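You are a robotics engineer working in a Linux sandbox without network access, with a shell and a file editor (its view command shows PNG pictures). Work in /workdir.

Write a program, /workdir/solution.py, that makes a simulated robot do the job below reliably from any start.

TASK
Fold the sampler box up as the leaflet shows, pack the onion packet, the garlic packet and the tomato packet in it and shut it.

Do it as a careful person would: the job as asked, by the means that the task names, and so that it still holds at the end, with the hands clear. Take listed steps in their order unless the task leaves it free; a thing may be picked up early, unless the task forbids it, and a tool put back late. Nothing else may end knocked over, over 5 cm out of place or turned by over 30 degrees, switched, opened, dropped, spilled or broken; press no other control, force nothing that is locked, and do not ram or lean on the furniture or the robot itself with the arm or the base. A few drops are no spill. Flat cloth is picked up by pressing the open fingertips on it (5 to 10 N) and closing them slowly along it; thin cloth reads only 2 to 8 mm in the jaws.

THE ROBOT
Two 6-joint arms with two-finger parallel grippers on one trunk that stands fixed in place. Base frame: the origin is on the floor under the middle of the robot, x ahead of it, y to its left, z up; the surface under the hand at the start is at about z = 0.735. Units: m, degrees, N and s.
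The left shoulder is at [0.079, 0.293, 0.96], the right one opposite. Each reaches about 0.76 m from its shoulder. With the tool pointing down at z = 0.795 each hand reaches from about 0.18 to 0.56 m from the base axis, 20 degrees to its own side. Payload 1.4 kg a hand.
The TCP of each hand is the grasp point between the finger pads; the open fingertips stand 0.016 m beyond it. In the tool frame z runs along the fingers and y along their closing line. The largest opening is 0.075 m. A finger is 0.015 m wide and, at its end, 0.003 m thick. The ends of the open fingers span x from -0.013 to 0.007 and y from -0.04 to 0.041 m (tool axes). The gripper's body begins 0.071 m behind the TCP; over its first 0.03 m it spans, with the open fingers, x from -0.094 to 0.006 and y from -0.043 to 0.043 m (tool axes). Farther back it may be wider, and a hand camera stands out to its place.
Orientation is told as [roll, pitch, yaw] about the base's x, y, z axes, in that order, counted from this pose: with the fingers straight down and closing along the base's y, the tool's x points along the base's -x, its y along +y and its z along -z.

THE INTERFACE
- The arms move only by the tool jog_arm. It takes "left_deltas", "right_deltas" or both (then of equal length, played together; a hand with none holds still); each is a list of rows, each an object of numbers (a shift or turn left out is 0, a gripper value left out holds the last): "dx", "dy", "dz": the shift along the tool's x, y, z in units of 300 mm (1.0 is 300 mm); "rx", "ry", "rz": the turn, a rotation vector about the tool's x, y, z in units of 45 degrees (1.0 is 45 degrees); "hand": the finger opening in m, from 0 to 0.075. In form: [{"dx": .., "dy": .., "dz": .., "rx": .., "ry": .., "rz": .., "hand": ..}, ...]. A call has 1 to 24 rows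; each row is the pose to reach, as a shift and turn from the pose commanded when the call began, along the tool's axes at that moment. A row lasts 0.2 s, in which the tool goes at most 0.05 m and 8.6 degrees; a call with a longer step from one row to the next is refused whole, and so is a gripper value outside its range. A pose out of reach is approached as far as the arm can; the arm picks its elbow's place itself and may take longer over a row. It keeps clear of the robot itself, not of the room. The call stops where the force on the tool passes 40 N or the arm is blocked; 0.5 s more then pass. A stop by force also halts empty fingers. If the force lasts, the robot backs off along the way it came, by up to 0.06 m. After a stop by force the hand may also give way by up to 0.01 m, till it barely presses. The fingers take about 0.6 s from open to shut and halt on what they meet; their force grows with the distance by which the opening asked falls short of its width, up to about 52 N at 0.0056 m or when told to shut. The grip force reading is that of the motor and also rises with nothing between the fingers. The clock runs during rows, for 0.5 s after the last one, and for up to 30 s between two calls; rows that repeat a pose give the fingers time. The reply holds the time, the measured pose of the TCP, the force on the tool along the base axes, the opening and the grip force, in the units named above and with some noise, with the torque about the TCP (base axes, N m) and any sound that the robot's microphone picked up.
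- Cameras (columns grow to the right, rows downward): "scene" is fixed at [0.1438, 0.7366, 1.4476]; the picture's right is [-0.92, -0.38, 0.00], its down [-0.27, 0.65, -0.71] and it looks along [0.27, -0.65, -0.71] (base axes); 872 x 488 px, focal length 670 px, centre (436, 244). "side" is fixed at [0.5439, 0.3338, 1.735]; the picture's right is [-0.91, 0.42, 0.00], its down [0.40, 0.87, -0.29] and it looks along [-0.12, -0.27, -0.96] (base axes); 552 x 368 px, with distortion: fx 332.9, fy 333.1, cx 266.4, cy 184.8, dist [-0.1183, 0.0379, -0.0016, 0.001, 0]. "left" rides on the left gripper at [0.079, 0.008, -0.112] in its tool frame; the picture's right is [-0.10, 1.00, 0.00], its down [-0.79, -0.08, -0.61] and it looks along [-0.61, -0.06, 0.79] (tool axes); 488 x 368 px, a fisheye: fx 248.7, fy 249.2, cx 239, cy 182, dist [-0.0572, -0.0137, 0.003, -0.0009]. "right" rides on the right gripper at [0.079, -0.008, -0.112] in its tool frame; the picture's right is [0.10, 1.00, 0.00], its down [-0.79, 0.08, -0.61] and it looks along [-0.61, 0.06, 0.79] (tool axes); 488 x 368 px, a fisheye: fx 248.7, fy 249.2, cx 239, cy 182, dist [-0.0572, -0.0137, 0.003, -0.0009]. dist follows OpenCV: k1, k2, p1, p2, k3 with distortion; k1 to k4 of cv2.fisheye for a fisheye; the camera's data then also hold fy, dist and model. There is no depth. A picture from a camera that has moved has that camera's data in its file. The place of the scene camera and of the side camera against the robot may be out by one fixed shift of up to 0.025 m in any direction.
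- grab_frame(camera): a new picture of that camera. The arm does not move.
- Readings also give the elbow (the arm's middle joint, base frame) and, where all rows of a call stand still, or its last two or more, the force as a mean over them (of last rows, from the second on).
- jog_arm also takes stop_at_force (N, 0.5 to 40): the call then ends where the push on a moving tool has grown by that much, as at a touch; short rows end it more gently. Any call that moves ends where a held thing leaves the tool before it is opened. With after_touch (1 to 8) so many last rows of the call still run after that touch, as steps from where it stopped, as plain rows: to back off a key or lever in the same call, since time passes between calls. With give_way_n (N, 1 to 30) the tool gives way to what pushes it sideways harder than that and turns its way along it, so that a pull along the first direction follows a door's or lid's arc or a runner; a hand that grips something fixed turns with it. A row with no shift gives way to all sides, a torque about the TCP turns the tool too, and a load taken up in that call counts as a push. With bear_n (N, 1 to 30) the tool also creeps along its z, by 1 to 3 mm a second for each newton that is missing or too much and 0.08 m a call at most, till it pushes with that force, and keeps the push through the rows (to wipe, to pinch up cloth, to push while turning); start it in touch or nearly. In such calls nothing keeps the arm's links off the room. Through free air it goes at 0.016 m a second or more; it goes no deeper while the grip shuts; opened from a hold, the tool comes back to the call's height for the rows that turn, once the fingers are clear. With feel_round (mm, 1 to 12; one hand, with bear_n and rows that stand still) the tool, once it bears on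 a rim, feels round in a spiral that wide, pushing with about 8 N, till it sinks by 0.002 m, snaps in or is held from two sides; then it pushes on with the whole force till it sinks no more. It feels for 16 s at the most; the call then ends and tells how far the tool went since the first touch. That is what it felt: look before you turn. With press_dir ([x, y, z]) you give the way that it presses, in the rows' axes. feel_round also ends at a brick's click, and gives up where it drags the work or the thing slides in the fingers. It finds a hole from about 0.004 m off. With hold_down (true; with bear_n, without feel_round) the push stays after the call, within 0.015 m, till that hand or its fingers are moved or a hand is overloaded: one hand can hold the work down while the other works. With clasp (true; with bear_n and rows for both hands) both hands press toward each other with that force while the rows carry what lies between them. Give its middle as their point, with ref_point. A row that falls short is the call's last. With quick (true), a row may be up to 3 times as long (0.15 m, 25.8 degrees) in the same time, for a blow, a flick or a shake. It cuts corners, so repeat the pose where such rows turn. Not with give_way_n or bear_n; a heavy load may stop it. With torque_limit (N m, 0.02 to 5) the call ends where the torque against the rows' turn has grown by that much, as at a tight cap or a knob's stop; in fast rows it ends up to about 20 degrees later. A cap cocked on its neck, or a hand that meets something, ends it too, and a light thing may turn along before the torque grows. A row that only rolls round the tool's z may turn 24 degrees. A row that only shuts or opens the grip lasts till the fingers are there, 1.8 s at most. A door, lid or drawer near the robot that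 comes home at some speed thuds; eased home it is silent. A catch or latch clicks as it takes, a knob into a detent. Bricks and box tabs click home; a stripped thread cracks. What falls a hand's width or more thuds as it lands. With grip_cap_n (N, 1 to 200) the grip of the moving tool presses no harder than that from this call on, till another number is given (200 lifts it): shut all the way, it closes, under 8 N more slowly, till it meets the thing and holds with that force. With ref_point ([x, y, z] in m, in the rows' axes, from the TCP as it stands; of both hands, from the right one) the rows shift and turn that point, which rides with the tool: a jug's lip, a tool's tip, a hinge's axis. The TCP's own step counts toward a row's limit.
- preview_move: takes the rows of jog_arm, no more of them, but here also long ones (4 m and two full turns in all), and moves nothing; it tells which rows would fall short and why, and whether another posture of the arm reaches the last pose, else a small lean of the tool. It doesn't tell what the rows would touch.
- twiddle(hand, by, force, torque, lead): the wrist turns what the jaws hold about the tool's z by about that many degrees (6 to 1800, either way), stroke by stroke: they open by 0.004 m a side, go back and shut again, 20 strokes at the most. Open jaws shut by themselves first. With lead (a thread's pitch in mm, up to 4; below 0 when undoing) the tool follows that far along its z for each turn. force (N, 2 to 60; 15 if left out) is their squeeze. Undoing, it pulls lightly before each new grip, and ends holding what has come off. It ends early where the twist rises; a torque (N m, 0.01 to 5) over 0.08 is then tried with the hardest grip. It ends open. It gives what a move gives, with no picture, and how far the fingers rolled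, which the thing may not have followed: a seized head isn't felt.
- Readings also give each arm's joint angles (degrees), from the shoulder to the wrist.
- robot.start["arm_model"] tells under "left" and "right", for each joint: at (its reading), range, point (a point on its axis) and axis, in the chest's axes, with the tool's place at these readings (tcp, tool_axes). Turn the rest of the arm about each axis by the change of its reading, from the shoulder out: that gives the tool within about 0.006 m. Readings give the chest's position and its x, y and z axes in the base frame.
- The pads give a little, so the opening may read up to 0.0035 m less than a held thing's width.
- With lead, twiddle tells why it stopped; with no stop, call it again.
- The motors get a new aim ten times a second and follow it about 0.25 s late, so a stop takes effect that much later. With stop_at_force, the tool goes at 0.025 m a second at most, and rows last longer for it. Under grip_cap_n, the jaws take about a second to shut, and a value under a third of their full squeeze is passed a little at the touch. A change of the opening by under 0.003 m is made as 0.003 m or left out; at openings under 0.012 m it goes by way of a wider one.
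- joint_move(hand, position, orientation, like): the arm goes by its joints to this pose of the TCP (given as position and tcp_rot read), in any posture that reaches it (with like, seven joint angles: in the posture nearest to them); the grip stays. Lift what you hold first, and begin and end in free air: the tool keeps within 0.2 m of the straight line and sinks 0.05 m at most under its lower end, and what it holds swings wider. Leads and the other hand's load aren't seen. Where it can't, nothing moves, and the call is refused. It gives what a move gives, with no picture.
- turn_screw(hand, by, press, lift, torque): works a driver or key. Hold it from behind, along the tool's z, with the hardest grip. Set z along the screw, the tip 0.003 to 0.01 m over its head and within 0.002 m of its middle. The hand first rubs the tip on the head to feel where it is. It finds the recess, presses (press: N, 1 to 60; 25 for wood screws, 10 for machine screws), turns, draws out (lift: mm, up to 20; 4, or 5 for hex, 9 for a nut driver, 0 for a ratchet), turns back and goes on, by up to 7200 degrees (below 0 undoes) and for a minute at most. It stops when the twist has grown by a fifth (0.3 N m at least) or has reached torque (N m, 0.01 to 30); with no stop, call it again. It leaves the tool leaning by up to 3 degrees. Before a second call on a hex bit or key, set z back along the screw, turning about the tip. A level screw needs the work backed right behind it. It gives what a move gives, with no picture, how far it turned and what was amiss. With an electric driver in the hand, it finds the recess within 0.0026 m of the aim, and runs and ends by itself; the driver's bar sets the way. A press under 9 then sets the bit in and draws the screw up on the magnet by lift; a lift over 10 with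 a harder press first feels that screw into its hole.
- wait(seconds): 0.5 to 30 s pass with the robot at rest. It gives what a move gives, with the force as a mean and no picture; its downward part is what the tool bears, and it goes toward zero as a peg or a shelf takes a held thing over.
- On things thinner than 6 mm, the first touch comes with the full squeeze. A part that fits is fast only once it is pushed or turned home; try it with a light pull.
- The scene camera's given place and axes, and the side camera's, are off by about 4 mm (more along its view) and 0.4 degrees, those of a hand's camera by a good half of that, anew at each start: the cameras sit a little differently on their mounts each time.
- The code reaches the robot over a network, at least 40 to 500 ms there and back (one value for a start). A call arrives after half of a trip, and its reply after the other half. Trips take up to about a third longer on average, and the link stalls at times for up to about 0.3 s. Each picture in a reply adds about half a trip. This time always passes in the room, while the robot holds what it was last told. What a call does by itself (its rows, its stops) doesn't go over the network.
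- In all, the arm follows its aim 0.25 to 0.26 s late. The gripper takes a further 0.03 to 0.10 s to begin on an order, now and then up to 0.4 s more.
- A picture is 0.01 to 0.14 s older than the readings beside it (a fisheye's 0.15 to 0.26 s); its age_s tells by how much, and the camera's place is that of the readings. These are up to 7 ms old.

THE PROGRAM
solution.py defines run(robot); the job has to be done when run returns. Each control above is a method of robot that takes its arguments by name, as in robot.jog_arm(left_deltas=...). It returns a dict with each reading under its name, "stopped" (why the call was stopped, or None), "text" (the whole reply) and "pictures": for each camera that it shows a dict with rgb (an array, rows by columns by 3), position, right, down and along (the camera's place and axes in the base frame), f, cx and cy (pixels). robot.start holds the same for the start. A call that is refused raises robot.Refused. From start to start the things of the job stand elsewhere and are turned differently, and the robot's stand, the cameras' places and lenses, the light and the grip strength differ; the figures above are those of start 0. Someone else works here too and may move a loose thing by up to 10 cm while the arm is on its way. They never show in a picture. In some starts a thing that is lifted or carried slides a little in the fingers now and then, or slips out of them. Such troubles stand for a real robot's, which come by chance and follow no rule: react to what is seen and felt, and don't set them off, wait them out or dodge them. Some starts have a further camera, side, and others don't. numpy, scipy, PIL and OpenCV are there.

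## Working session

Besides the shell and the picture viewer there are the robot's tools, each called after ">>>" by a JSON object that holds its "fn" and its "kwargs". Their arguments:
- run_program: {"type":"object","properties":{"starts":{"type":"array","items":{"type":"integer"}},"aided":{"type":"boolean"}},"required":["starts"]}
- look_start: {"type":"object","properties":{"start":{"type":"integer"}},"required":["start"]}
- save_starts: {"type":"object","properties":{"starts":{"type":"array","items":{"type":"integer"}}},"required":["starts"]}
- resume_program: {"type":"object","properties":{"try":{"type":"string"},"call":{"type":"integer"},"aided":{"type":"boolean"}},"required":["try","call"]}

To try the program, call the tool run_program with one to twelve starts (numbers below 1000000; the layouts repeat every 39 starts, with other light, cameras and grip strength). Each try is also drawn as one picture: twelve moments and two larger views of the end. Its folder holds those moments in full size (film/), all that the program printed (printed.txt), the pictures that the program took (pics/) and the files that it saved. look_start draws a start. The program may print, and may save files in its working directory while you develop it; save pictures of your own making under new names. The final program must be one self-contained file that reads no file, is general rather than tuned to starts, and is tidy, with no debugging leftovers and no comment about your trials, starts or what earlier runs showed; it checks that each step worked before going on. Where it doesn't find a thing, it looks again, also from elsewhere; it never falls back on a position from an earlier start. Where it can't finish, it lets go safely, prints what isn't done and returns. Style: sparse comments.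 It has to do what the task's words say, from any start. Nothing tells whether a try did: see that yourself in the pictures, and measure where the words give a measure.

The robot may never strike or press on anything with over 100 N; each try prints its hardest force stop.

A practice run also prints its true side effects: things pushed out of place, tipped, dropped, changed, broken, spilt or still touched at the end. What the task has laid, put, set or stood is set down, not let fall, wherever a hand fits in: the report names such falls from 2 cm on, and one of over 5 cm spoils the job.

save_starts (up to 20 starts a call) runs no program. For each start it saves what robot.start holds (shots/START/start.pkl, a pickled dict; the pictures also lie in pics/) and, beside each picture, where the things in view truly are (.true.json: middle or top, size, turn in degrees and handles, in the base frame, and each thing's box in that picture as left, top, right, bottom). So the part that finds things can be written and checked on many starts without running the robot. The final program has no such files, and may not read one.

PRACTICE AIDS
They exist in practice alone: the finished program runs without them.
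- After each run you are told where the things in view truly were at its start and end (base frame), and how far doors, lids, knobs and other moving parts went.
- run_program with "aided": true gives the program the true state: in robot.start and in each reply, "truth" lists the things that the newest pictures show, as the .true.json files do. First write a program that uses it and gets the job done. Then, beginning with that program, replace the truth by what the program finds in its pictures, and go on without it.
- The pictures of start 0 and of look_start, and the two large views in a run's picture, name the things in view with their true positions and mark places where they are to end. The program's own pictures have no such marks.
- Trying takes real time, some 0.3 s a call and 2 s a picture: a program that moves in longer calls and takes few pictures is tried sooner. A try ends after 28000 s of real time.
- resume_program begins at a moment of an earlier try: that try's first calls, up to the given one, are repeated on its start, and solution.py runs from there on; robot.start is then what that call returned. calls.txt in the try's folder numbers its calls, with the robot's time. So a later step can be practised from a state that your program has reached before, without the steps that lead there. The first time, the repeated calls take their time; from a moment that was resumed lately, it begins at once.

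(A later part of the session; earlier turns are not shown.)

```bash
cd /workdir/dev; cat a_core.py b_box.py
```

```text
"""Fold the sampler box, pack the three packets in it and shut it."""
import contextlib
import heapq
import itertools
from functools import lru_cache

import numpy as np
import cv2
from scipy.ndimage import map_coordinates
from scipy.spatial.transform import Rotation as Rot

TABLE = 0.735
HANDS = ('left', 'right')
DOWN = np.diag([-1.0, 1.0, -1.0])
JOINTS = [0, 1, 3, 4, 5, 6]
EX, EY, EZ = np.eye(3)
STIFFNESS = np.array([80.0, 80, 80, 10, 10, 10])
LAG = np.radians([[-0.27, -1.05, -1.1, -0.75, -0.65, -0.6], [0.27, 1.05, 0.7, 0.7, 0.65, 0.65]])
TIP = np.array([0, 0, 0.016])


class Trouble(Exception):
    pass


# ---------------------------------------------------------------- geometry

def unit(v):
    v = np.asarray(v, float)
    return v / (np.linalg.norm(v, axis=-1, keepdims=True) + 1e-12)


def skew(v):
    return np.array([[0, -v[2], v[1]], [v[2], 0, -v[0]], [-v[1], v[0], 0.0]])


def turned(axis, radians):
    k, a = skew(axis), np.asarray(radians)[..., None, None]
    return np.eye(3) + np.sin(a) * k + (1 - np.cos(a)) * (k @ k)


def expm(w):
    a = np.sqrt(w[0] ** 2 + w[1] ** 2 + w[2] ** 2) + 1e-15
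    return turned(w / a, a)


def logm(R):
    v = np.array([R[2, 1] - R[1, 2], R[0, 2] - R[2, 0], R[1, 0] - R[0, 1]]) / 2
    s, c = np.linalg.norm(v), (np.trace(R) - 1) / 2
    if c < -0.99:
        return Rot.from_matrix(R).as_rotvec()
    return v if s < 1e-9 else v * np.arctan2(s, c) / s


def rot(axis, degrees):
    return turned(unit(axis), np.radians(degrees))


def pose(R=np.eye(3), p=(0, 0, 0)):
    T = np.zeros(np.broadcast_shapes(R.shape[:-2], np.shape(p)[:-1]) + (4, 4))
    T[..., :3, :3], T[..., :3, 3], T[..., 3, 3] = R, p, 1
    return T


def planar(place):
    """The transforms for places (x, y, yaw) on the table."""
    x, y, yaw = np.moveaxis(np.asarray(place, float), -1, 0)
    return pose(turned(EZ, np.radians(yaw)), np.stack([x, y, 0 * x], -1))


def inv(T):
    return pose(T[:3, :3].T, -T[:3, :3].T @ T[:3, 3])


def carry(T, P):
    """Points P[n, 3], or one point, as they lie under the transforms T[..., 4, 4]."""
    return P @ np.swapaxes(T[..., :3, :3], -1, -2) + (T[..., None, :3, 3] if np.ndim(P) > 1 else T[..., :3, 3])


def about(point, axis, degrees):
    R = rot(axis, degrees)
    return pose(R, point - R @ point)


def shifted(T, d):
    return pose(T[..., :3, :3], T[..., :3, 3] + d)


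def blend(A, B, s):
    return pose(expm(s * logm(B[:3, :3] @ A[:3, :3].T)) @ A[:3, :3], A[:3, 3] + s * (B[:3, 3] - A[:3, 3]))


def gap(A, B):
    return np.linalg.norm(A[:3, 3] - B[:3, 3]), np.degrees(np.linalg.norm(logm(A[:3, :3].T @ B[:3, :3])))


def wrap(degrees):
    return (degrees + 180) % 360 - 180


def mm(*v):
    return np.array(v, float) / 1000


def axes(along, side):
    """Tool axes with the fingers pointing along `along` and tool x as near to `side` as may be."""
    z = unit(along)
    x = unit(np.asarray(side, float) - z * np.dot(side, z))
    return np.column_stack([x, np.cross(z, x), z])


# ---------------------------------------------------------------- arms

class Way:
    """A point of a path: tool pose, opening, the force to exert at the tool's point `at`, the box as it will be.
    `order` is the opening to ask for where the jaws are to squeeze; `aid` tells the other hand's part (see Holds)."""

    def __init__(self, T, jaw=0.0, force=(0, 0, 0), box=None, at=TIP, speed=None, torque=0, order=None, aid=None):
        self.T, self.jaw, self.force, self.box, self.at, self.speed = T, jaw, np.array(force, float), box, at, speed
        self.torque, self.order, self.aid = np.zeros(3) + torque, order, aid
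        self.wrench = np.r_[force, np.cross(T[:3, :3] @ at, force) + torque]

    @property
    def grip(self):
        return self.jaw if self.order is None else self.order

    def but(self, **changes):
        return Way(**{**{k: v for k, v in vars(self).items() if k != 'wrench'}, **changes})

    def moved(self, G):
        return self.but(T=G @ self.T, force=G[:3, :3] @ self.force, torque=G[:3, :3] @ self.torque)

    def free(self, shift=(0, 0, 0)):
        return Way(shifted(self.T, shift), self.jaw, box=self.box, order=self.order)

    def back(self, distance):
        return self.free(distance * unit(EZ - self.T[:3, 2]))


class Arm:
    """Kinematics of one arm, its commanded pose and what is known of its errors."""

    def __init__(self, name, start):
        model, chest = start['arm_model'][name], np.array(start['chest position'])
        self.name = name
        self.at = np.radians(model['at'])[JOINTS]
        self.limits = np.radians(model['range'])[JOINTS]
        self.points = np.array(model['point'])[JOINTS] + chest
        self.axes = unit(np.array(model['axis'])[JOINTS])
        self.home = pose(Rot.from_matrix(np.array(model['tool_axes']).T).as_matrix(), np.array(model['tcp']) + chest)
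        self.offset, self.seat = np.zeros(6), np.eye(4)
        self.lag = LAG.copy()
        self.read(start)
        self.let_go()

    def read(self, reply):
        n = self.name
        self.seen = pose(Rot.from_euler('xyz', reply[n + '_tcp_rot'], degrees=True).as_matrix() @ DOWN, reply[n + '_position'])
        coarse = np.radians(reply[n + '_joint angles'])[JOINTS]
        self.q = (coarse + self.ik(self.seen, coarse)[0]) / 2
        self.opening = reply[n + '_opening']
        self.force = np.array(reply.get(n + '_mean force', reply[n + '_force']))

    def fk(self, q, jacobian=False):
        R, t, A, P = np.broadcast_to(np.eye(3), q.shape[:-1] + (3, 3)), 0, [], []
        for axis, point, turn in zip(self.axes, self.points, np.moveaxis(q - self.at, -1, 0)):
            A.append(R @ axis)
            P.append(R @ point + t)
            R = R @ turned(axis, turn)
            t = P[-1] - R @ point
        T = pose(R, t) @ self.home
        if not jacobian:
            return T
        A, D = np.stack(A, -1), T[..., :3, 3:] - np.stack(P, -1)
        return T, np.concatenate([np.cross(A, D, axis=-2), A], -2)

    def ik(self, T, q):
        for _ in range(40):
            now, J = self.fk(q, True)
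            e = np.r_[T[:3, 3] - now[:3, 3], logm(T[:3, :3] @ now[:3, :3].T)]
            if np.abs(e).max() < 2e-5:
                return q, True
            step = np.linalg.solve(J.T @ J + 1e-5 * np.eye(6), J.T @ e)
            q = q + step * min(1, 0.4 / np.abs(step).max())
        return q, False

    def joints_for(self, T, q):
        q, ok = self.ik(T, q + self.offset)
        return q - self.offset, ok

    def reaching(self, T, q):
        """Joint angles within their limits that put the tool at a pose or close by."""
        q, ok = self.joints_for(T, q)
        within = np.clip(q, self.limits[:, 0] + 0.02, self.limits[:, 1] - 0.02)
        if not ok or np.abs(within - q).max() > 0.12:
            raise Trouble('the %s arm cannot reach %s' % (self.name, np.round(T[:3, 3], 3)))
        return within

    @property
    def tool(self):
        return self.fk(self.q + self.offset)

    @property
    def goal(self):
        return self.fk(self.q_goal + self.offset)

    def lead(self, way):
        return np.where(way > 0, self.lag[1], -self.lag[0]) * way

    def learn(self):
        """At rest in free air, each joint's error shows how it lags here in the direction it last went."""
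        self.lag = np.clip(self.lag + (np.outer([-1, 1], self.way) > 0.9) * (self.q_goal - self.q), LAG - 0.02, LAG + 0.02)

    def row(self, T):
        D = inv(self.cmd) @ T
        return dict(zip(('dx', 'dy', 'dz', 'rx', 'ry', 'rz'), np.r_[D[:3, 3] / 0.3, logm(D[:3, :3]) * 4 / np.pi].tolist()))

    def let_go(self):
        """After a call that was cut short the command is about where the arm stands."""
        self.cmd, self.q_cmd, self.q_goal, self.synced = self.seen, self.q, self.q, False
        self.way, self.wrench, self.jaw = np.zeros(6), np.zeros(6), self.opening

    def bearable(self, q, wrench):
        """How far the joints yield to a load, and the share of it at which the arm does not yet count as blocked."""
        J = self.fk(q, True)[1]
        yielding = (J * wrench[..., None]).sum(-2) / STIFFNESS
        share = 1 / np.maximum(1, np.linalg.norm((J[..., :3, :] * yielding[..., None, :]).sum(-1), axis=-1) / 0.095)
        return yielding * share[..., None], share

    def sag(self, q, wrench):
        return self.bearable(q, wrench)[0] if wrench.any() else 0


class Rig:
    """Moves both arms along paths, leading each joint by the lag that its friction causes."""

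    def __init__(self, robot):
        self.robot = robot
        self.arms = {h: Arm(h, robot.start) for h in HANDS}
        self.cameras = [c for c in ('scene', 'side') if c in robot.start['pictures']]
        self.places, self.clicks = {}, 0

    def take(self, reply):
        self.reply = reply
        self.clicks += sum(line.count('click') for line in reply['text'].splitlines() if 'heard' in line)
        for arm in self.arms.values():
            arm.read(reply)
        return reply

    def jump(self, hand, T):
        """An absolute move, after which the commanded pose is known again."""
        arm = self.arms[hand]
        q, _ = arm.joints_for(T, arm.q)
        cmd = arm.fk(q)
        angles = Rot.from_matrix(cmd[:3, :3] @ DOWN).as_euler('xyz', degrees=True)
        self.take(self.robot.joint_move(hand=hand, position=cmd[:3, 3].tolist(), orientation=angles.tolist()))
        arm.cmd, arm.q_cmd, arm.q_goal, arm.wrench, arm.synced = cmd, q, q, np.zeros(6), True
        arm.way = np.clip((q - arm.q) / arm.lag[1], -1, 1)

    def send(self, rows, **options):
        """rows: for each hand a list of (joint command, opening)."""
        count = max(len(r) for r in rows.values())
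        rows = {h: r + [r[-1]] * (count - len(r)) for h, r in rows.items()}
        last = {h: (self.arms[h].q_cmd, self.arms[h].cmd) for h in rows}
        steps = {h: [] for h in rows}
        for i in range(count):
            gaps = [gap(last[h][1], self.arms[h].fk(rows[h][i][0])) for h in rows]
            n = int(max(max(d / 0.045, a / 7.8) for d, a in gaps)) + 1
            for h in rows:
                q0, (q1, jaw) = last[h][0], rows[h][i]
                for k in range(1, n + 1):
                    q = q0 + (q1 - q0) * k / n
                    steps[h].append((q, self.arms[h].fk(q), jaw))
                last[h] = steps[h][-1][:2]
        for i in range(0, len(steps[next(iter(rows))]), 24):
            call = {}
            for h in rows:
                arm, call[h + '_deltas'] = self.arms[h], []
                for q, T, jaw in steps[h][i:i + 24]:
                    row = arm.row(T)
                    if abs(jaw - arm.jaw) > 1e-6:
                        row['hand'] = arm.jaw = float(np.clip(jaw, 0, 0.075))
                    call[h + '_deltas'].append(row)
                arm.q_cmd, arm.cmd = q, T
            reply = self.take(self.robot.jog_arm(**call, **options))
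            amiss = reply['stopped'] or next((line for line in reply['text'].splitlines() if 'out of reach' in line), None)
            if amiss:
                for h in rows:
                    self.arms[h].let_go()
                raise Trouble(amiss)

    def move(self, speed=0.12, turn=35, squeeze=None, closing=0.08, **paths):
        """Follow equally long lists of Ways, with one hand or both."""
        last = {h: Way(self.arms[h].goal, self.arms[h].jaw, self.arms[h].wrench[:3]) for h in paths}
        for h in paths:
            last[h].wrench = self.arms[h].wrench
        q, steps = {h: self.arms[h].q_goal for h in paths}, {h: [] for h in paths}
        for ways in zip(*paths.values()):
            ways, seconds = dict(zip(paths, ways)), 0.1
            for h, way in ways.items():
                d, a = gap(last[h].T, way.T)
                d += np.linalg.norm(way.force - last[h].force) / 500
                seconds = max(seconds, d / (way.speed or speed), a / turn, abs(way.grip - last[h].grip) / closing)
            n = int(seconds * 5 + 0.99)
            for h, way in ways.items():
                arm, old = self.arms[h], last[h]
                for s in np.arange(1, n + 1) / n:
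                    q[h] = arm.reaching(blend(old.T, way.T, s), q[h])
                    steps[h].append((q[h], old.grip + (way.grip - old.grip) * s, old.wrench + (way.wrench - old.wrench) * s))
            last = ways
        self.follow(steps, **({'grip_cap_n': squeeze} if squeeze else {}))

    def allowed(self, **paths):
        """Whether the robot would go through these Ways without falling short."""
        call = {}
        for h, ways in paths.items():
            arm, q, call[h + '_deltas'] = self.arms[h], self.arms[h].q_goal, []
            for way in ways[:24]:
                q, _ = arm.joints_for(way.T, q)
                call[h + '_deltas'].append(arm.row(arm.fk(q + arm.sag(q, 1.15 * way.wrench))))
        return 'would fall short' not in self.robot.preview_move(**call)['text']

    def follow(self, steps, **options):
        """steps: for each hand a list of (joint angles, opening, wrench to exert)."""
        rows = {}
        for h in steps:
            arm, rows[h] = self.arms[h], []
            for q, jaw, wrench in steps[h]:
                arm.way = np.clip(arm.way + (q - arm.q_goal) / np.radians(0.12), -1, 1)
                rows[h].append((q + arm.lead(arm.way) + arm.sag(q, wrench), jaw))
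                arm.q_goal, arm.wrench = q, wrench
            rows[h].append(rows[h][-1])
        self.send(rows, **options)

    def grip(self, hand, opening, **options):
        self.send({hand: [(self.arms[hand].q_cmd, opening)] * 2}, **options)

    def rest(self, seconds):
        self.take(self.robot.wait(seconds=seconds))

    def picture(self, camera):
        cam = Camera(self.robot.grab_frame(camera=camera)['pictures'][camera], self.arms.get(camera))
        cam.T = self.places.get(camera, cam.T)
        cam.links = np.vstack([limb(arm, arm.tool, 0)[1][:7] for arm in self.arms.values() if arm is not cam.arm])
        return cam


# ---------------------------------------------------------------- cameras

class Camera:
    def __init__(self, shot, arm=None):
        self.rgb, self.arm = shot['rgb'], arm
        self.lens = {k: shot.get(k) for k in ('f', 'fy', 'cx', 'cy', 'dist', 'model')}
        R = Rot.from_matrix(np.column_stack([shot['right'], shot['down'], shot['along']])).as_matrix()
        self.T = pose(R, shot['position'])
        if arm is not None:
            self.mount = arm.seat @ inv(arm.seen) @ self.T
            self.q, self.T = arm.q, arm.tool @ self.mount
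        self.filtered, self.links = None, []

    def pivot(self):
        return self.T[:3, 3] if self.arm is None else (self.T @ inv(self.mount))[:3, 3]

    def inside(self, u):
        height, width = self.rgb.shape[:2]
        ok = (u[..., 0] > 4) & (u[..., 0] < width - 5) & (u[..., 1] > 4) & (u[..., 1] < height - 5)
        if self.lens['model'] == 'fisheye':
            ok &= np.hypot(u[..., 0] - self.lens['cx'], u[..., 1] - self.lens['cy']) < 0.93 * self.lens['f']
        return ok
< truncated lines 370-414 >
...5, 1.5), np.clip(y / z, -1.5, 1.5)
            if lens['dist'] is not None:
                k1, k2, p1, p2, k3 = lens['dist']
                r2 = u * u + v * v
                g = 1 + r2 * (k1 + r2 * (k2 + r2 * k3))
                u, v = u * g + 2 * p1 * u * v + p2 * (r2 + 2 * u * u), v * g + p1 * (r2 + 2 * v * v) + 2 * p2 * u * v
        return np.stack([lens['f'] * u + lens['cx'], (lens['fy'] or lens['f']) * v + lens['cy']], -1)


# ---------------------------------------------------------------- the box

HALF = 0.0015
SIDES = {'left': -1, 'right': 1}
FRONT = ['inner wall', 'wall top', 'front wall']
STANDING = FRONT + ['left front ear', 'right front ear', 'left side', 'right side']


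class Panel:
    """A convex piece of the blank. Box axes: x to its right side, y to its lid, origin in the floor's middle."""

    def __init__(self, outline, parent=None, hinge=(0, 0), out=(0, 1)):
        V = np.array(outline, float) / 1000
        if np.sum(V[:, 0] * np.roll(V[:, 1], -1) - V[:, 1] * np.roll(V[:, 0], -1)) < 0:
            V = V[::-1]
        self.V = np.c_[V, np.zeros(len(V))]
        self.normals = np.cross(unit(np.roll(self.V, -1, 0) - self.V), EZ)
        self.bounds = (self.normals * self.V).sum(1)
        self.parent, self.hinge, self.out = parent, mm(*hinge, 0), np.array([*out, 0.0])
        self.axis = np.cross(self.out, EZ)
        self.depth = ((self.V - self.hinge) @ self.out).max()
        points, normals = [], []
        for a, b, n in zip(self.V, np.roll(self.V, -1, 0), self.normals):
            count = int(np.linalg.norm(b - a) / 0.005)
            points += [a + (b - a) * (k + 0.5) / count for k in range(count)]
            normals += [n] * count
        self.rim, self.rim_normals = np.array(points), np.array(normals)
        grid = np.mgrid[-0.15:0.15:0.012, -0.18:0.29:0.012, 0:1].reshape(3, -1).T
        self.cloud = np.vstack([self.V, self.rim, grid[self.outside(grid) < -0.004]])

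    def outside(self, P):
        return (P @ self.normals.T - self.bounds).max(-1)


def both(half):
    return half + [(-x, y) for x, y in half[::-1]]


def blank():
    panels = {
        'floor': Panel(both([(96.5, -69), (96.5, 69)])),
        'front wall': Panel(both([(96.5, -116), (96.5, -69)]), 'floor', (0, -69), (0, -1)),
        'wall top': Panel(both([(94, -123), (94, -116)]), 'front wall', (0, -116), (0, -1)),
        'inner wall': Panel(both([(91, -168), (93.5, -123)]), 'wall top', (0, -123), (0, -1)),
        'back wall': Panel(both([(96.5, 69), (96.5, 116)]), 'floor', (0, 69)),
        'lid': Panel(both([(92.3, 116), (92.3, 244)]), 'back wall', (0, 116)),
        'lid flap': Panel(both([(86.5, 244), (76, 282.5)]), 'lid', (0, 244)),
    }
    for side, s in SIDES.items():
        def add(name, outline, parent, hinge, out):
            panels[side + name] = Panel([(s * x, y) for x, y in outline], parent, (s * hinge[0], hinge[1]), (s * out[0], out[1]))
        add(' side', [(96.5, -65.7), (143.5, -65.7), (143.5, 65.7), (96.5, 65.7)], 'floor', (96.5, 0), (1, 0))
        add(' front ear', [(99.5, -65.7), (141.5, -65.7), (141.5, -105), (131, -125), (99.5, -125)], side + ' side', (120, -65.7), (0, -1))
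        add(' back ear', [(99.5, 65.7), (141.5, 65.7), (141.5, 99), (131, 119), (99.5, 119)], side + ' side', (120, 65.7), (0, 1))
        add(' lid wing', [(92.3, 237), (131, 221), (131, 165), (122, 147), (112, 135), (103, 127), (92.3, 122)], 'lid', (92.3, 190), (1, 0))
    return panels


PANELS = blank()
NAMES = list(PANELS)
RIM = np.vstack([p.rim for p in PANELS.values()])
RIM_NORMALS = np.vstack([p.rim_normals for p in PANELS.values()])
RIM_OWNER = np.concatenate([[i] * len(p.rim) for i, p in enumerate(PANELS.values())])
TABS = (np.abs(np.abs(RIM[:, 0]) - 0.0525) < 0.018) & (RIM[:, 1] < -0.1679)
RIM[TABS, 1] -= 0.003


def lineage(name):
    return [] if name is None else [name] + lineage(PANELS[name].parent)


MOVED_BY = {n: np.array([n in lineage(m) for m in NAMES]) for n in NAMES}


class Box:
    """Where the box lies and how far each crease is bent, in degrees."""

    def __init__(self, T, angles=None):
        self.T, self.angles = T, dict(angles or dict.fromkeys(NAMES[1:], 0.0))
        self.frames = {'floor': T}
        for name in NAMES[1:]:
            p = PANELS[name]
            self.frames[name] = self.frames[p.parent] @ about(p.hinge, p.axis, self.angles[name])
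        self.stack = np.array([self.frames[n] for n in NAMES])

    @staticmethod
    def lying(x, y, yaw, angles=None):
        return Box(pose(rot(EZ, yaw), (x, y, TABLE + HALF)), angles)

    @property
    def place(self):
        return np.array([*self.T[:2, 3], np.degrees(np.arctan2(self.T[1, 0], self.T[0, 0]))])

    @property
    def home(self):
        """The same box at the origin, where strokes are laid out."""
        return Box.lying(0, 0, 0, self.angles)

    def slope(self, name):
        return sum(self.angles.get(n, 0) for n in lineage(name))

    def bent(self, changes):
        return Box(self.T, {**self.angles, **changes})

    def crease(self, name):
        """Axes at a crease, fixed to the parent: x along it, y out over the unbent panel, z up from it."""
        p = PANELS[name]
        return self.frames[p.parent] @ pose(np.column_stack([p.axis, p.out, EZ]), p.hinge)

    def cloud(self, names=NAMES):
        return np.vstack([carry(self.frames[n], PANELS[n].cloud) for n in names])

    def cast(self, eye, P):
        """How far beyond each point the ray from the eye meets each panel, inf for a miss."""
        rays = P - eye
        length = np.linalg.norm(rays, axis=1)
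        hits = np.full((len(NAMES), len(P)), np.inf)
        for i, name in enumerate(NAMES):
            F = self.frames[name]
            o, d = (eye - F[:3, 3]) @ F[:3, :3], rays @ F[:3, :3]
            s = -o[2] / np.where(np.abs(d[:, 2]) < 1e-9, 1e-9, d[:, 2])
            met = (s > 0) & (PANELS[name].outside(o + s[:, None] * d) < 0.0005)
            hits[i, met] = ((s - 1) * length)[met]
        return hits


# ---------------------------------------------------------------- seeing the box

class Edges:
    """The edges of the box that a camera should see, and what its picture has across them."""

    def __init__(self, cam, box, only=None):
        pick = np.ones(len(RIM), bool) if only is None else only[RIM_OWNER]
        owner, eye = RIM_OWNER[pick], cam.T[:3, 3]
        F = box.stack[owner]
        P = np.einsum('nij,nj->ni', F[:, :3, :3], RIM[pick]) + F[:, :3, 3]
        out, face = np.einsum('nij,nj->ni', F[:, :3, :3], RIM_NORMALS[pick]), F[:, :3, 2]
        along = np.cross(face, out)
        across = unit(np.cross(along, P - eye))
        across *= np.sign((across * out).sum(1))[:, None]
        P = P + face * (HALF * np.sign((across * face).sum(1)))[:, None]
        far = np.linalg.norm(P - eye, axis=1)
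        u = cam.project(P)
        t = cam.project(P + along * 1e-3) - u
        n = unit(t[:, ::-1] * [1, -1])
        n *= np.sign(((cam.project(P + across * 1e-3) - u) * n).sum(1))[:, None]
        own = np.arange(len(NAMES))[:, None] == owner
        front = np.where(own, np.inf, box.cast(eye, P)).min(0)
        step = np.maximum(far * 3.5 / cam.lens['f'], 0.004)
        behind = np.where(own, np.inf, box.cast(eye, P + across * step[:, None])).min(0)
        stepped = (behind > 0.012) & (P[:, 2] > TABLE + 0.01)
        keep = (front > -0.004) & (np.isinf(behind) | stepped) & cam.inside(u)
        keep &= np.linalg.norm(t, axis=1) > 0.2 * cam.lens['f'] * 1e-3 / far
        self.cam, self.P, self.u, self.n = cam, P[keep], u[keep], n[keep]
        self.owner, self.free = owner[keep], np.isinf(behind)[keep]

    def search(self, reach):
        """For each edge point the offset in pixels of the best edge within reach, its strength, and if it is in view."""
        s = np.arange(-reach - 1.5, reach + 1.6, 0.5)
        at = self.u[:, None] + s[None, :, None] * self.n[:, None]
        warm, light = (map_coordinates(layer, [at[..., 1], at[..., 0]], order=1) for layer in self.cam.layers())
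        clear = np.minimum(light[:, :-6], light[:, 6:]) > self.cam.dark
        colour = (warm[:, 1:-5] - warm[:, 5:-1]) / 0.2
        shade = np.abs(light[:, 2:-4] - light[:, 4:-2]) / 0.1 * (np.minimum(warm[:, :-6], warm[:, 6:]) > self.cam.neutral + 0.25)
        response = np.where(self.free[:, None], colour, shade) * clear
        best = (response * (1 - 0.3 * (s[3:-3] / (reach + 1)) ** 2)).argmax(1)
        rows, k = np.arange(len(best)), np.clip(best, 1, response.shape[1] - 2)
        a, b, c = response[rows, k - 1], response[rows, k], response[rows, k + 1]
        fine = np.clip(0.5 * (a - c) / np.minimum(a - 2 * b + c, -1e-6), -1, 1)
        return s[3:-3][k] + 0.5 * fine, response[rows, best], clear[:, clear.shape[1] // 2]

    def rates(self):
        """Pixels across each edge per metre of motion of its point."""
        return np.stack([((self.cam.project(self.P + e * 1e-4) - self.u) * self.n).sum(1) / 1e-4 for e in np.eye(3)], 1)


def support(cams, box, only=None, reach=1.5):
    """Evidence for a state of the box: edges found where they should be, less those missing in plain view."""
    found = seen = 0
    for cam in cams:
        edges = Edges(cam, box, only)
        if len(edges.u):
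            _, strength, clear = edges.search(reach)
            weight = np.where(edges.free, 1, 0.6) * clear
            found, seen = found + (weight * np.clip(strength, 0, 1)).sum(), seen + weight.sum()
    return found, seen


def fit(cams, box, loose=(), reaches=(8, 5, 3, 2), sway=(0.002, 0.007), arms=(), slide=0.02):
    """Refine the box's place and its loose creases, and the joint offsets and camera seats of `arms`.
    Each hand camera may also be out by about `sway` (m, rad). Gives the box and the edge points that agree."""
    n = 3 + len(loose)
    spread = [slide, slide, slide * 6] + [0.2] * len(loose)
    for cam in cams:
        spread += np.repeat((0.015, 0.007) if cam.arm is None and arms else sway, 3).tolist()
    spread += ([0.03] * 6 + [0.002] * 3 + [0.004] * 3) * len(arms)
    prior, total, agree = 1 / np.array(spread) ** 2, np.zeros(len(spread)), np.zeros(len(NAMES))
    twists, first = np.zeros((len(cams), 6, len(prior))), n + 6 * len(cams)
    for i, cam in enumerate(cams):
        twists[i, :, n + 6 * i:n + 6 * i + 6] = np.eye(6)
        if cam.arm in arms:
            (T, J), k = cam.arm.fk(cam.q + cam.arm.offset, True), first + 12 * arms.index(cam.arm)
            R = T[:3, :3]
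            twists[i, :, k:k + 12] = np.c_[J, np.block([[R, R @ skew(cam.mount[:3, 3])], [0 * R, R]])]
    for reach in reaches:
        rows, offsets, weights, owners = [], [], [], []
        for cam, twist in zip(cams, twists):
            edges = Edges(cam, box)
            if not len(edges.u):
                continue
            offset, strength, _ = edges.search(reach)
            g = edges.rates()
            A = -np.c_[g, np.cross(edges.P - cam.pivot(), g)] @ twist
            A[:, :2], A[:, 2] = g[:, :2], (g * np.cross(EZ, edges.P - box.T[:3, 3])).sum(1)
            for k, name in enumerate(loose):
                C = box.crease(name)
                A[:, 3 + k] = (g * np.cross(C[:3, 0], edges.P - C[:3, 3])).sum(1) * MOVED_BY[name][edges.owner]
            rows.append(A)
            offsets.append(offset)
            weights.append((strength > 0.5) * np.where(edges.free, 1, 0.25))
            owners.append(edges.owner)
        if not rows:
            break
        A, y, w0, owner = np.vstack(rows), np.concatenate(offsets), np.concatenate(weights), np.concatenate(owners)
        w = w0
        for scale in np.geomspace(reach, max(0.7, reach / 5), 6):
            x = np.linalg.solve(A.T @ (A * w[:, None]) + np.diag(prior), A.T @ (w * y) - prior * total)
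            w = w0 / (1 + ((y - A @ x) / scale) ** 2) ** 2
        total += x
        agree = np.bincount(owner[w > 0.3 * w0 + 1e-9], minlength=len(NAMES))
        angles = {**box.angles, **{name: box.angles[name] + np.degrees(x[3 + k]) for k, name in enumerate(loose)}}
        box = Box.lying(*(box.place + [x[0], x[1], np.degrees(x[2])]), angles)
        for cam, twist in zip(cams, twists):
            d, p = twist @ x, cam.pivot()
            cam.T = pose(expm(d[3:]), p + d[:3] - expm(d[3:]) @ p) @ cam.T
    for i, arm in enumerate(arms):
        d = total[first + 12 * i:first + 12 * i + 12]
        p = next(cam.mount[:3, 3] for cam in cams if cam.arm is arm)
        arm.offset, arm.seat = arm.offset + d[:6], pose(expm(d[9:]), p + d[6:9] - expm(d[9:]) @ p) @ arm.seat
    return box, agree


def sweep(cams, box, name, low, high, step=2.5):
    """The angle of one crease that the pictures bear out best, and the evidence for it."""
    scores = []
    for angle in np.arange(low, high + 0.1, step):
        found, seen = support(cams, box.bent({name: angle}), MOVED_BY[name], 2)
        scores.append((found - 0.45 * seen, angle))
    score, angle = max(scores)
    return float(angle), score


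def read_box(cams, box, spans):
    box, _ = fit(cams, box, reaches=(24, 16, 10, 6, 4, 3))
    for name, (low, high) in spans.items():
        box = box.bent({name: sweep(cams, box, name, low, high)[0]})
    return fit(cams, box, list(spans), reaches=(5, 3, 2))[0]


class Plan:
    """The table top as seen from above, 4 mm to the cell."""
    CELL, X0, Y0 = 0.004, -0.05, -0.75
    X, Y = np.meshgrid(X0 + CELL * np.arange(260), Y0 + CELL * np.arange(400), indexing='ij')
    POINTS = np.stack([X, Y, 0 * X + TABLE], -1)

    @classmethod
    def cells(cls, P):
        return (np.asarray(P)[..., :2] - [cls.X0, cls.Y0]) / cls.CELL


def locate(cams, box, yaws, radius):
    """Coarse search for the card's outline within a radius of where the box is thought to be."""
    maps = []
    for cam in cams:
        valid, warm = cam.sample(Plan.POINTS, cam.layers()[0])
        maps.append(np.pad(np.clip((warm - cam.neutral - 0.33) / 0.12, -1, 1) * valid, 90).astype(np.float32))
    near = np.hypot(Plan.X - box.T[0, 3], Plan.Y - box.T[1, 3]) < radius
    best = (-np.inf, box)
    for yaw in yaws:
        tried, score = Box.lying(*box.place[:2], yaw, box.angles), 0
        for cam, brown in zip(cams, maps):
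            eye, shape = cam.T[:3, 3], np.zeros((181, 181), np.uint8)
            for name in NAMES:
                V = carry(tried.frames[name], PANELS[name].V)
                V = eye + (V - eye) * ((eye[2] - TABLE) / np.maximum(eye[2] - V[:, 2], 0.03))[:, None]
                cv2.fillConvexPoly(shape, np.int32(((V - tried.T[:3, 3])[:, 1::-1] / Plan.CELL + 90) * 16), 1, shift=4)
            ring = cv2.dilate(shape, np.ones((11, 11), np.uint8)) - shape
            score = score + cv2.matchTemplate(brown, shape.astype(np.float32) - 1.5 * ring.astype(np.float32), cv2.TM_CCORR) / shape.sum()
        i = np.unravel_index(np.where(near, score, -9).argmax(), near.shape)
        if score[i] > best[0]:
            best = (score[i], Box.lying(Plan.X[i], Plan.Y[i], yaw, box.angles))
    return best[1], best[0]
```

```bash
cd /workdir/dev; sed -n 368,416p a_core.py; cat c_reach.py c_table.py
```

```text
            ok &= np.hypot(u[..., 0] - self.lens['cx'], u[..., 1] - self.lens['cy']) < 0.93 * self.lens['f']
        return ok

    def layers(self):
        """Log pictures of red over blue and of brightness; also finds the table's tint and what counts as dark."""
        if self.filtered is None:
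            self.logs = logs = np.log(cv2.GaussianBlur(self.rgb.astype(np.float32), (0, 0), 0.7) + 4)
            self.filtered = warm, light = logs[..., 0] - logs[..., 2], logs.mean(-1)
            u = self.project(np.mgrid[0.3:0.75:0.01, -0.35:0.6:0.01, TABLE:TABLE + 0.5].reshape(3, -1).T)
            col, row = u[self.inside(u)].astype(int).T
            if len(col) < 50:
                row, col = np.mgrid[50:300:10, 100:400:10].reshape(2, -1)
            self.dark = np.percentile(light[row, col], 75) - 0.95
            lit = light[row, col] > self.dark + 0.3
            self.neutral = np.percentile(warm[row, col][lit], 15) + 0.02
            self.grey = np.median(logs[row, col][lit & (warm[row, col] < self.neutral + 0.1)], 0)
            for *centre, radius in self.links:
                depth = (centre - self.T[:3, 3]) @ self.T[:3, 2]
                if depth > 0.1:
                    cv2.circle(light, tuple(map(int, self.project(centre))), int(1.1 * self.lens['f'] * radius / depth), 0, -1)
        return self.filtered

    def sample(self, P, *layers):
        """Where a grid of points is in plain view, and what the layers have there."""
        u = self.project(P).astype(np.float32)
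        light, *values = (cv2.remap(layer, u[..., 0], u[..., 1], cv2.INTER_LINEAR) for layer in (self.layers()[1], *layers))
        return [self.inside(u) & (light > self.dark), *values]

    def inks(self):
        """How red, green and blue each pixel is; grey and card count as none of them."""
        self.layers()
        red, green, blue = np.moveaxis(self.logs - self.grey, -1, 0)
        hue = (red - green) - 0.7 * np.maximum(green - blue, 0)
        return np.clip(np.dstack([hue - 0.14, np.minimum(-hue - 0.14, green - blue), np.minimum(blue - red, blue - green) - 0.1]) / 0.12, 0, 1)

    def project(self, P):
        x, y, z = np.moveaxis((np.asarray(P) - self.T[:3, 3]) @ self.T[:3, :3], -1, 0)
        lens = self.lens
        if lens['model'] == 'fisheye':
            r = np.hypot(x, y) + 1e-12
            t, k = np.minimum(np.arctan2(r, z), 1.5), lens['dist']
            t2 = t * t
            g = t * (1 + t2 * (k[0] + t2 * (k[1] + t2 * (k[2] + t2 * k[3])))) / r
            u, v = x * g, y * g
        else:
            z = np.maximum(z, 0.01)
            u, v = np.clip(x / z, -1.5, 1.5), np.clip(y / z, -1.5, 1.5)
            if lens['dist'] is not None:
                k1, k2, p1, p2, k3 = lens['dist']


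# ---------------------------------------------------------------- reach and clearance

WRIST = mm(-43.7, 0, -166.5)
BODY = np.array([(-18, 22, -88, 28), (-18, -22, -88, 28), (-70, 22, -88, 30), (-70, -22, -88, 30), (-44, 0, -118, 36),
                 (-44, 0, -160, 38), (8, 0, -128, 16), (34, 0, -126, 15), (58, 0, -124, 15), (85, 0, -122, 23)]) / 1000
ARM_RADII = np.array([45, 45, 50, 42, 42, 42, 47, 45, 44]) / 1000
STAND_FRONT, STAND_TOP = 0.162, 0.9


@lru_cache(maxsize=256)
def skin(jaw, finger=0):
    """Points on one finger (1 or -1, by its side in y) or on both, in tool axes."""
    z = np.r_[16:-14:-2.0, -14:-67:-4.0]
    back, thick = np.interp(z, [-60, -42, 16], [-94, -55, -6]), np.interp(z, [-65, -15, 16], [25, 8, 3])
    return np.vstack([np.c_[7 + (back - 7) * u, s * (500 * jaw + thick * v), z]
                      for s in ([finger] if finger else [-1, 1]) for u, v in ((0, 0), (0, 1), (0.5, 1), (1, 1), (1, 0))]) / 1000


def balls(jaw):
    """The hand as spheres: centres in tool axes, and radii."""
    finger = np.array([(0, 2, 8, 9), (-8, 3, -9, 16), (-19, 7, -33, 24), (-16, 12, -58, 24), (-58, 12, -56, 27)]) / 1000
    return np.vstack([BODY, finger + [0, jaw / 2, 0, 0], finger * [1, -1, 1, 1] - [0, jaw / 2, 0, 0]])


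def posture(arm, T):
    """Closed-form joint angles for tool poses T[..., 4, 4], the degrees to spare, and sphere centres along the arm."""
    side = 1 if arm.name == 'right' else -1
    X, Z, W = T[..., :3, 0], T[..., :3, 2], T[..., :3, 3] + T[..., :3, :3] @ WRIST
    foot = np.array([*arm.points[0, :2], arm.points[1, 2]])
    azimuth = np.arctan2(W[..., 1] - foot[1], W[..., 0] - foot[0])
    u = np.stack([np.cos(azimuth), np.sin(azimuth), 0 * azimuth], -1)

    def towards(angle):
        return u * np.sin(angle)[..., None] + EZ * np.cos(angle)[..., None]
    pitch = np.arctan2((Z * u).sum(-1), Z[..., 2]) % (2 * np.pi)
    swing = np.arccos(np.clip(side * (Z * np.cross(EZ, u)).sum(-1), -1, 1))
    n = towards(pitch - np.pi / 2)
    roll = side * np.arctan2(-(np.cross(n, X) * Z).sum(-1), -(n * X).sum(-1))
    S, K = foot + 0.02 * u, W - 0.0739 * towards(pitch)
    r, h = ((K - S) * u).sum(-1), (K - S)[..., 2]
    a, b = 0.264, 0.2522
    cos = (r * r + h * h - a * a - b * b) / (2 * a * b)
    bend = np.arccos(np.clip(cos, -1, 1))
    lift = np.arctan2(r, h) - np.arctan2(b * np.sin(bend), a + b * np.cos(bend))
    elbow = bend + np.radians(13.76)
    q = np.stack([side * azimuth, lift, elbow, pitch - lift - elbow, swing, roll], -1)
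    spare = np.degrees(np.minimum(q - arm.limits[:, 0], arm.limits[:, 1] - q).min(-1))
    spare = np.minimum(spare, np.degrees(bend) - 22 - 100 * np.maximum(cos - 1, 0))
    spare = np.minimum(spare, 68 - np.abs(np.degrees(swing) - 90))
    E = S + a * towards(lift)
    chain = [S + (E - S) * k / 3 for k in (1, 2, 3)] + [E + (K - E) * k / 4 for k in (1, 2, 3, 4)] + [W, W + 0.05 * n]
    return q, spare, np.stack(chain, -2)


def limb(arm, T, jaw):
    """Degrees to spare, and spheres (x, y, z, radius) that cover the arm and its hand, for poses T[..., 4, 4]."""
    _, spare, chain = posture(arm, T)
    hand = balls(jaw)
    centres = np.concatenate([chain, carry(T, hand[:, :3])], -2)
    radii = np.broadcast_to(np.r_[ARM_RADII, hand[:, 3]], centres.shape[:-1])
    stand = (np.maximum(centres[..., 0] - STAND_FRONT, centres[..., 2] - STAND_TOP) - radii)[..., 6:].min(-1)
    return np.minimum(spare, 4 + 800 * stand), np.concatenate([centres, radii[..., None]], -1)


def exerting(arm, T, wrench, jaw):
    """What it costs an arm to exert wrenches at poses T[..., 4, 4], and its spheres as they stand and as commanded."""
    q, (spare, spheres) = posture(arm, T)[0], limb(arm, T, jaw)
    yielding, share = arm.bearable(q, wrench)
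    left, asked = limb(arm, arm.fk(q + yielding), jaw)
    cramped = np.maximum(0.3 - np.linalg.norm(T[..., :2, 3] - arm.points[0, :2], axis=-1), 0) * np.linalg.norm(wrench, axis=-1) / 2
    cost = np.maximum(1 - spare / 25, 0) ** 2 + 2 * (1 - share) + cramped ** 2
    return np.where((spare > 4) & (left > 3), cost, np.inf), np.stack([spheres, asked], -3)


def apart(A, B):
    """Least distance between two sets of spheres."""
    a, b = A[..., :3], B[..., :3]
    square = (a * a).sum(-1)[..., :, None] + (b * b).sum(-1)[..., None, :] - 2 * a @ np.swapaxes(b, -1, -2)
    return (np.sqrt(np.maximum(square, 0)) - A[..., :, None, 3] - B[..., None, :, 3]).min((-1, -2))


def off_card(box, P, radii=0, skip=()):
    """Least distance of points P[..., n, 3] from the box's panels."""
    best = np.full(P.shape[:-2], 1.0)
    for name in NAMES:
        if name not in skip:
            F = box.frames[name]
            local = (P - F[:3, 3]) @ F[:3, :3]
            d = np.hypot(np.maximum(PANELS[name].outside(local), 0), local[..., 2]) - HALF - radii
            best = np.minimum(best, d.min(-1))
    return best


def hand_off_card(box, T, jaw, skip=(), touch=()):
    """Clearance of a hand from the card. The fingers may meet the panels in `touch`, nothing counts against `skip`."""
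    fingers = off_card(box, carry(T, skin(jaw)), 0.001, (*skip, *touch))
    return np.minimum(fingers, off_card(box, carry(T, BODY[:, :3]), BODY[:, 3], skip))


# ---------------------------------------------------------------- the table and the packets

PACKETS = {'onion': 2, 'garlic': 1, 'tomato': 0}
TRAY_TOP = TABLE + 0.006


def packet_print(name, yaw, cell):
    """What a packet shows from above in red, green and blue: three of its rings and its label, and nothing round them."""
    n = int(0.056 / cell)
    x, y = np.tensordot(rot(EZ, -yaw)[:2, :2], np.mgrid[-n:n + 1, -n:n + 1] * cell * 1000, 1)
    parts = [(0, np.hypot(x + 11.4, y - 2.5) - 11), (0, np.hypot(x - 11.8, y + 6.6) - 11), (1, np.hypot(x + 13.2, y + 19.5) - 11.5),
             (PACKETS[name], np.maximum(np.abs(x) - 21, np.abs(y - 24) - 10))]
    inks = np.zeros(x.shape + (3,), np.float32)
    for ink, beyond in parts:
        inks[..., ink] += np.clip(0.5 - beyond / 4, 0, 1)
    return (1.6 * inks - 0.6 * ((np.abs(x) < 27) & (np.abs(y) < 44))[..., None]).astype(np.float32) / inks.sum()


def find_packet(cams, name, around, radius, cell=0.002, height=TRAY_TOP):
    """The pose of a packet's underside, with x across it, and how well the pictures match it (1 at best)."""
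    n = int((radius + 0.056) / cell)
    grid = np.mgrid[-n:n + 1, -n:n + 1, 0:1].reshape(3, 2 * n + 1, -1).transpose(1, 2, 0) * cell + [*around[:2], height + 0.014]
    views = [cam.sample(grid, cam.inks()) for cam in cams]
    seen = np.maximum(sum(valid * 1.0 for valid, _ in views), 1)
    inks = (sum(inks * valid[..., None] for valid, inks in views) / seen[..., None]).astype(np.float32)

    def match(yaw):
        _, score, _, (j, i) = cv2.minMaxLoc(cv2.matchTemplate(inks, packet_print(name, yaw, cell), cv2.TM_CCORR))
        return score, yaw, i + int(0.056 / cell), j + int(0.056 / cell)
    yaw = max(map(match, range(-180, 180, 12)))[1]
    score, yaw, i, j = max(map(match, yaw + np.arange(-8, 8.1, 2)))
    return pose(rot(EZ, yaw), (*grid[i, j, :2], height)), score


def covering(T, V):
    """The cells of the plan that a convex outline V covers under a transform."""
    cells = np.zeros(Plan.X.shape, np.uint8)
    return cv2.fillConvexPoly(cells, np.int32(Plan.cells(carry(T, V))[:, ::-1] * 16), 1, shift=4) > 0


def tray_under(packets):
    corners = np.array([(1, 1, 0), (1, -1, 0), (-1, -1, 0), (-1, 1, 0)]) * mm(60, 68, 0)
    return np.any([covering(T, corners) for T in packets], 0)


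def map_table(cams, box, packets):
    """Lines that most views agree on give the table's near edge and the foot of what stands at its back."""
    slopes = []
    for cam in cams:
        valid, light = cam.sample(Plan.POINTS, cam.layers()[1])
        slope = np.abs([cv2.Sobel(light, -1, 0, 1), cv2.Sobel(light, -1, 1, 0)]) / 8
        slopes.append(np.ma.array(np.minimum(slope, 0.06), mask=[cv2.erode(np.uint8(valid), None) == 0] * 2))
    across, along = np.ma.median(np.ma.array(slopes), 0).filled(0.06)
    tray = tray_under(packets)
    known = cv2.dilate(np.uint8(tray | np.any([covering(box.frames[n], PANELS[n].V) for n in NAMES], 0)), np.ones((9, 9))) > 0
    line = np.ma.array(cv2.GaussianBlur(across, (1, 5), 1), mask=known)
    line = np.min([np.ma.median(line[:, (Plan.Y[0] > a) & (Plan.Y[0] < b)], 1).filled(1) for a, b in ((-0.3, 0.1), (0.1, 0.45), (0.47, 0.64))], 0)
    xs = Plan.X[:, 0]
    edge = max([0.13, *xs[(line > 0.012) & (xs < 0.42)]]) - 0.004
    busy = (cv2.GaussianBlur(np.hypot(across, along), (0, 0), 2) > 0.022) & ~known & (Plan.X > 0.52) & (np.abs(Plan.Y - 0.16) < 0.46)
    _, labels, stats, _ = cv2.connectedComponentsWithStats(np.uint8(busy))
    return Table(edge, tray, np.maximum.accumulate(busy & (stats[labels, cv2.CC_STAT_AREA] > 250), 0))


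class Table:
    """What else stands on the table: distances from anything at all, and from anything tall."""

    def __init__(self, edge, low, tall):
        self.edge, self.tall = edge, tall
        self.room, self.headroom = (cv2.distanceTransform(np.uint8(~m), cv2.DIST_L2, 5) * Plan.CELL for m in (low | tall, tall))

    @staticmethod
    def at(grid, P):
        i, j = np.moveaxis(np.clip(Plan.cells(P).round().astype(int), 0, np.array(grid.shape) - 1), -1, 0)
        return grid[i, j]

    def hindrance(self, T, spheres, jaw):
        """inf for strokes T[n, k] in which a finger would miss the table or meet a thing on it, or the arm would."""
        tips = carry(T, np.array([fingertip(jaw, 1), fingertip(jaw, -1)]))
        bad = (tips[..., 2] < TABLE + 0.003) & (tips[..., 0] < self.edge + 0.015)
        bad |= (tips[..., 2] < TABLE + 0.035) & (self.at(self.room, tips) < 0.012)
        body = spheres[..., 9:19, :]
        height = body[..., 2] - body[..., 3] - TABLE
        low = (height < 0.012) | ((height < 0.04) & (self.at(self.room, body) < body[..., 3] + 0.005))
        return np.where(bad.any((1, 2)) | low.any((1, 2)) | (self.overhead(spheres).min(1) < 0), np.inf, 0)

    def overhead(self, spheres):
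        return (self.at(self.headroom, spheres) - spheres[..., 3] + 0.15 * (spheres[..., 2] - TABLE) - 0.01).min(-1)

    def clearance(self, box, places):
        """How much room the box would have at each of the places."""
        G, home = planar(places), box.home
        rim, floor = carry(G, home.cloud()[::3]), carry(G, PANELS['floor'].V)
        return np.minimum(np.minimum(self.at(self.room, rim), rim[..., 0] - 0.12).min(-1), floor[..., 0].min(-1) - self.edge + 0.03)
```

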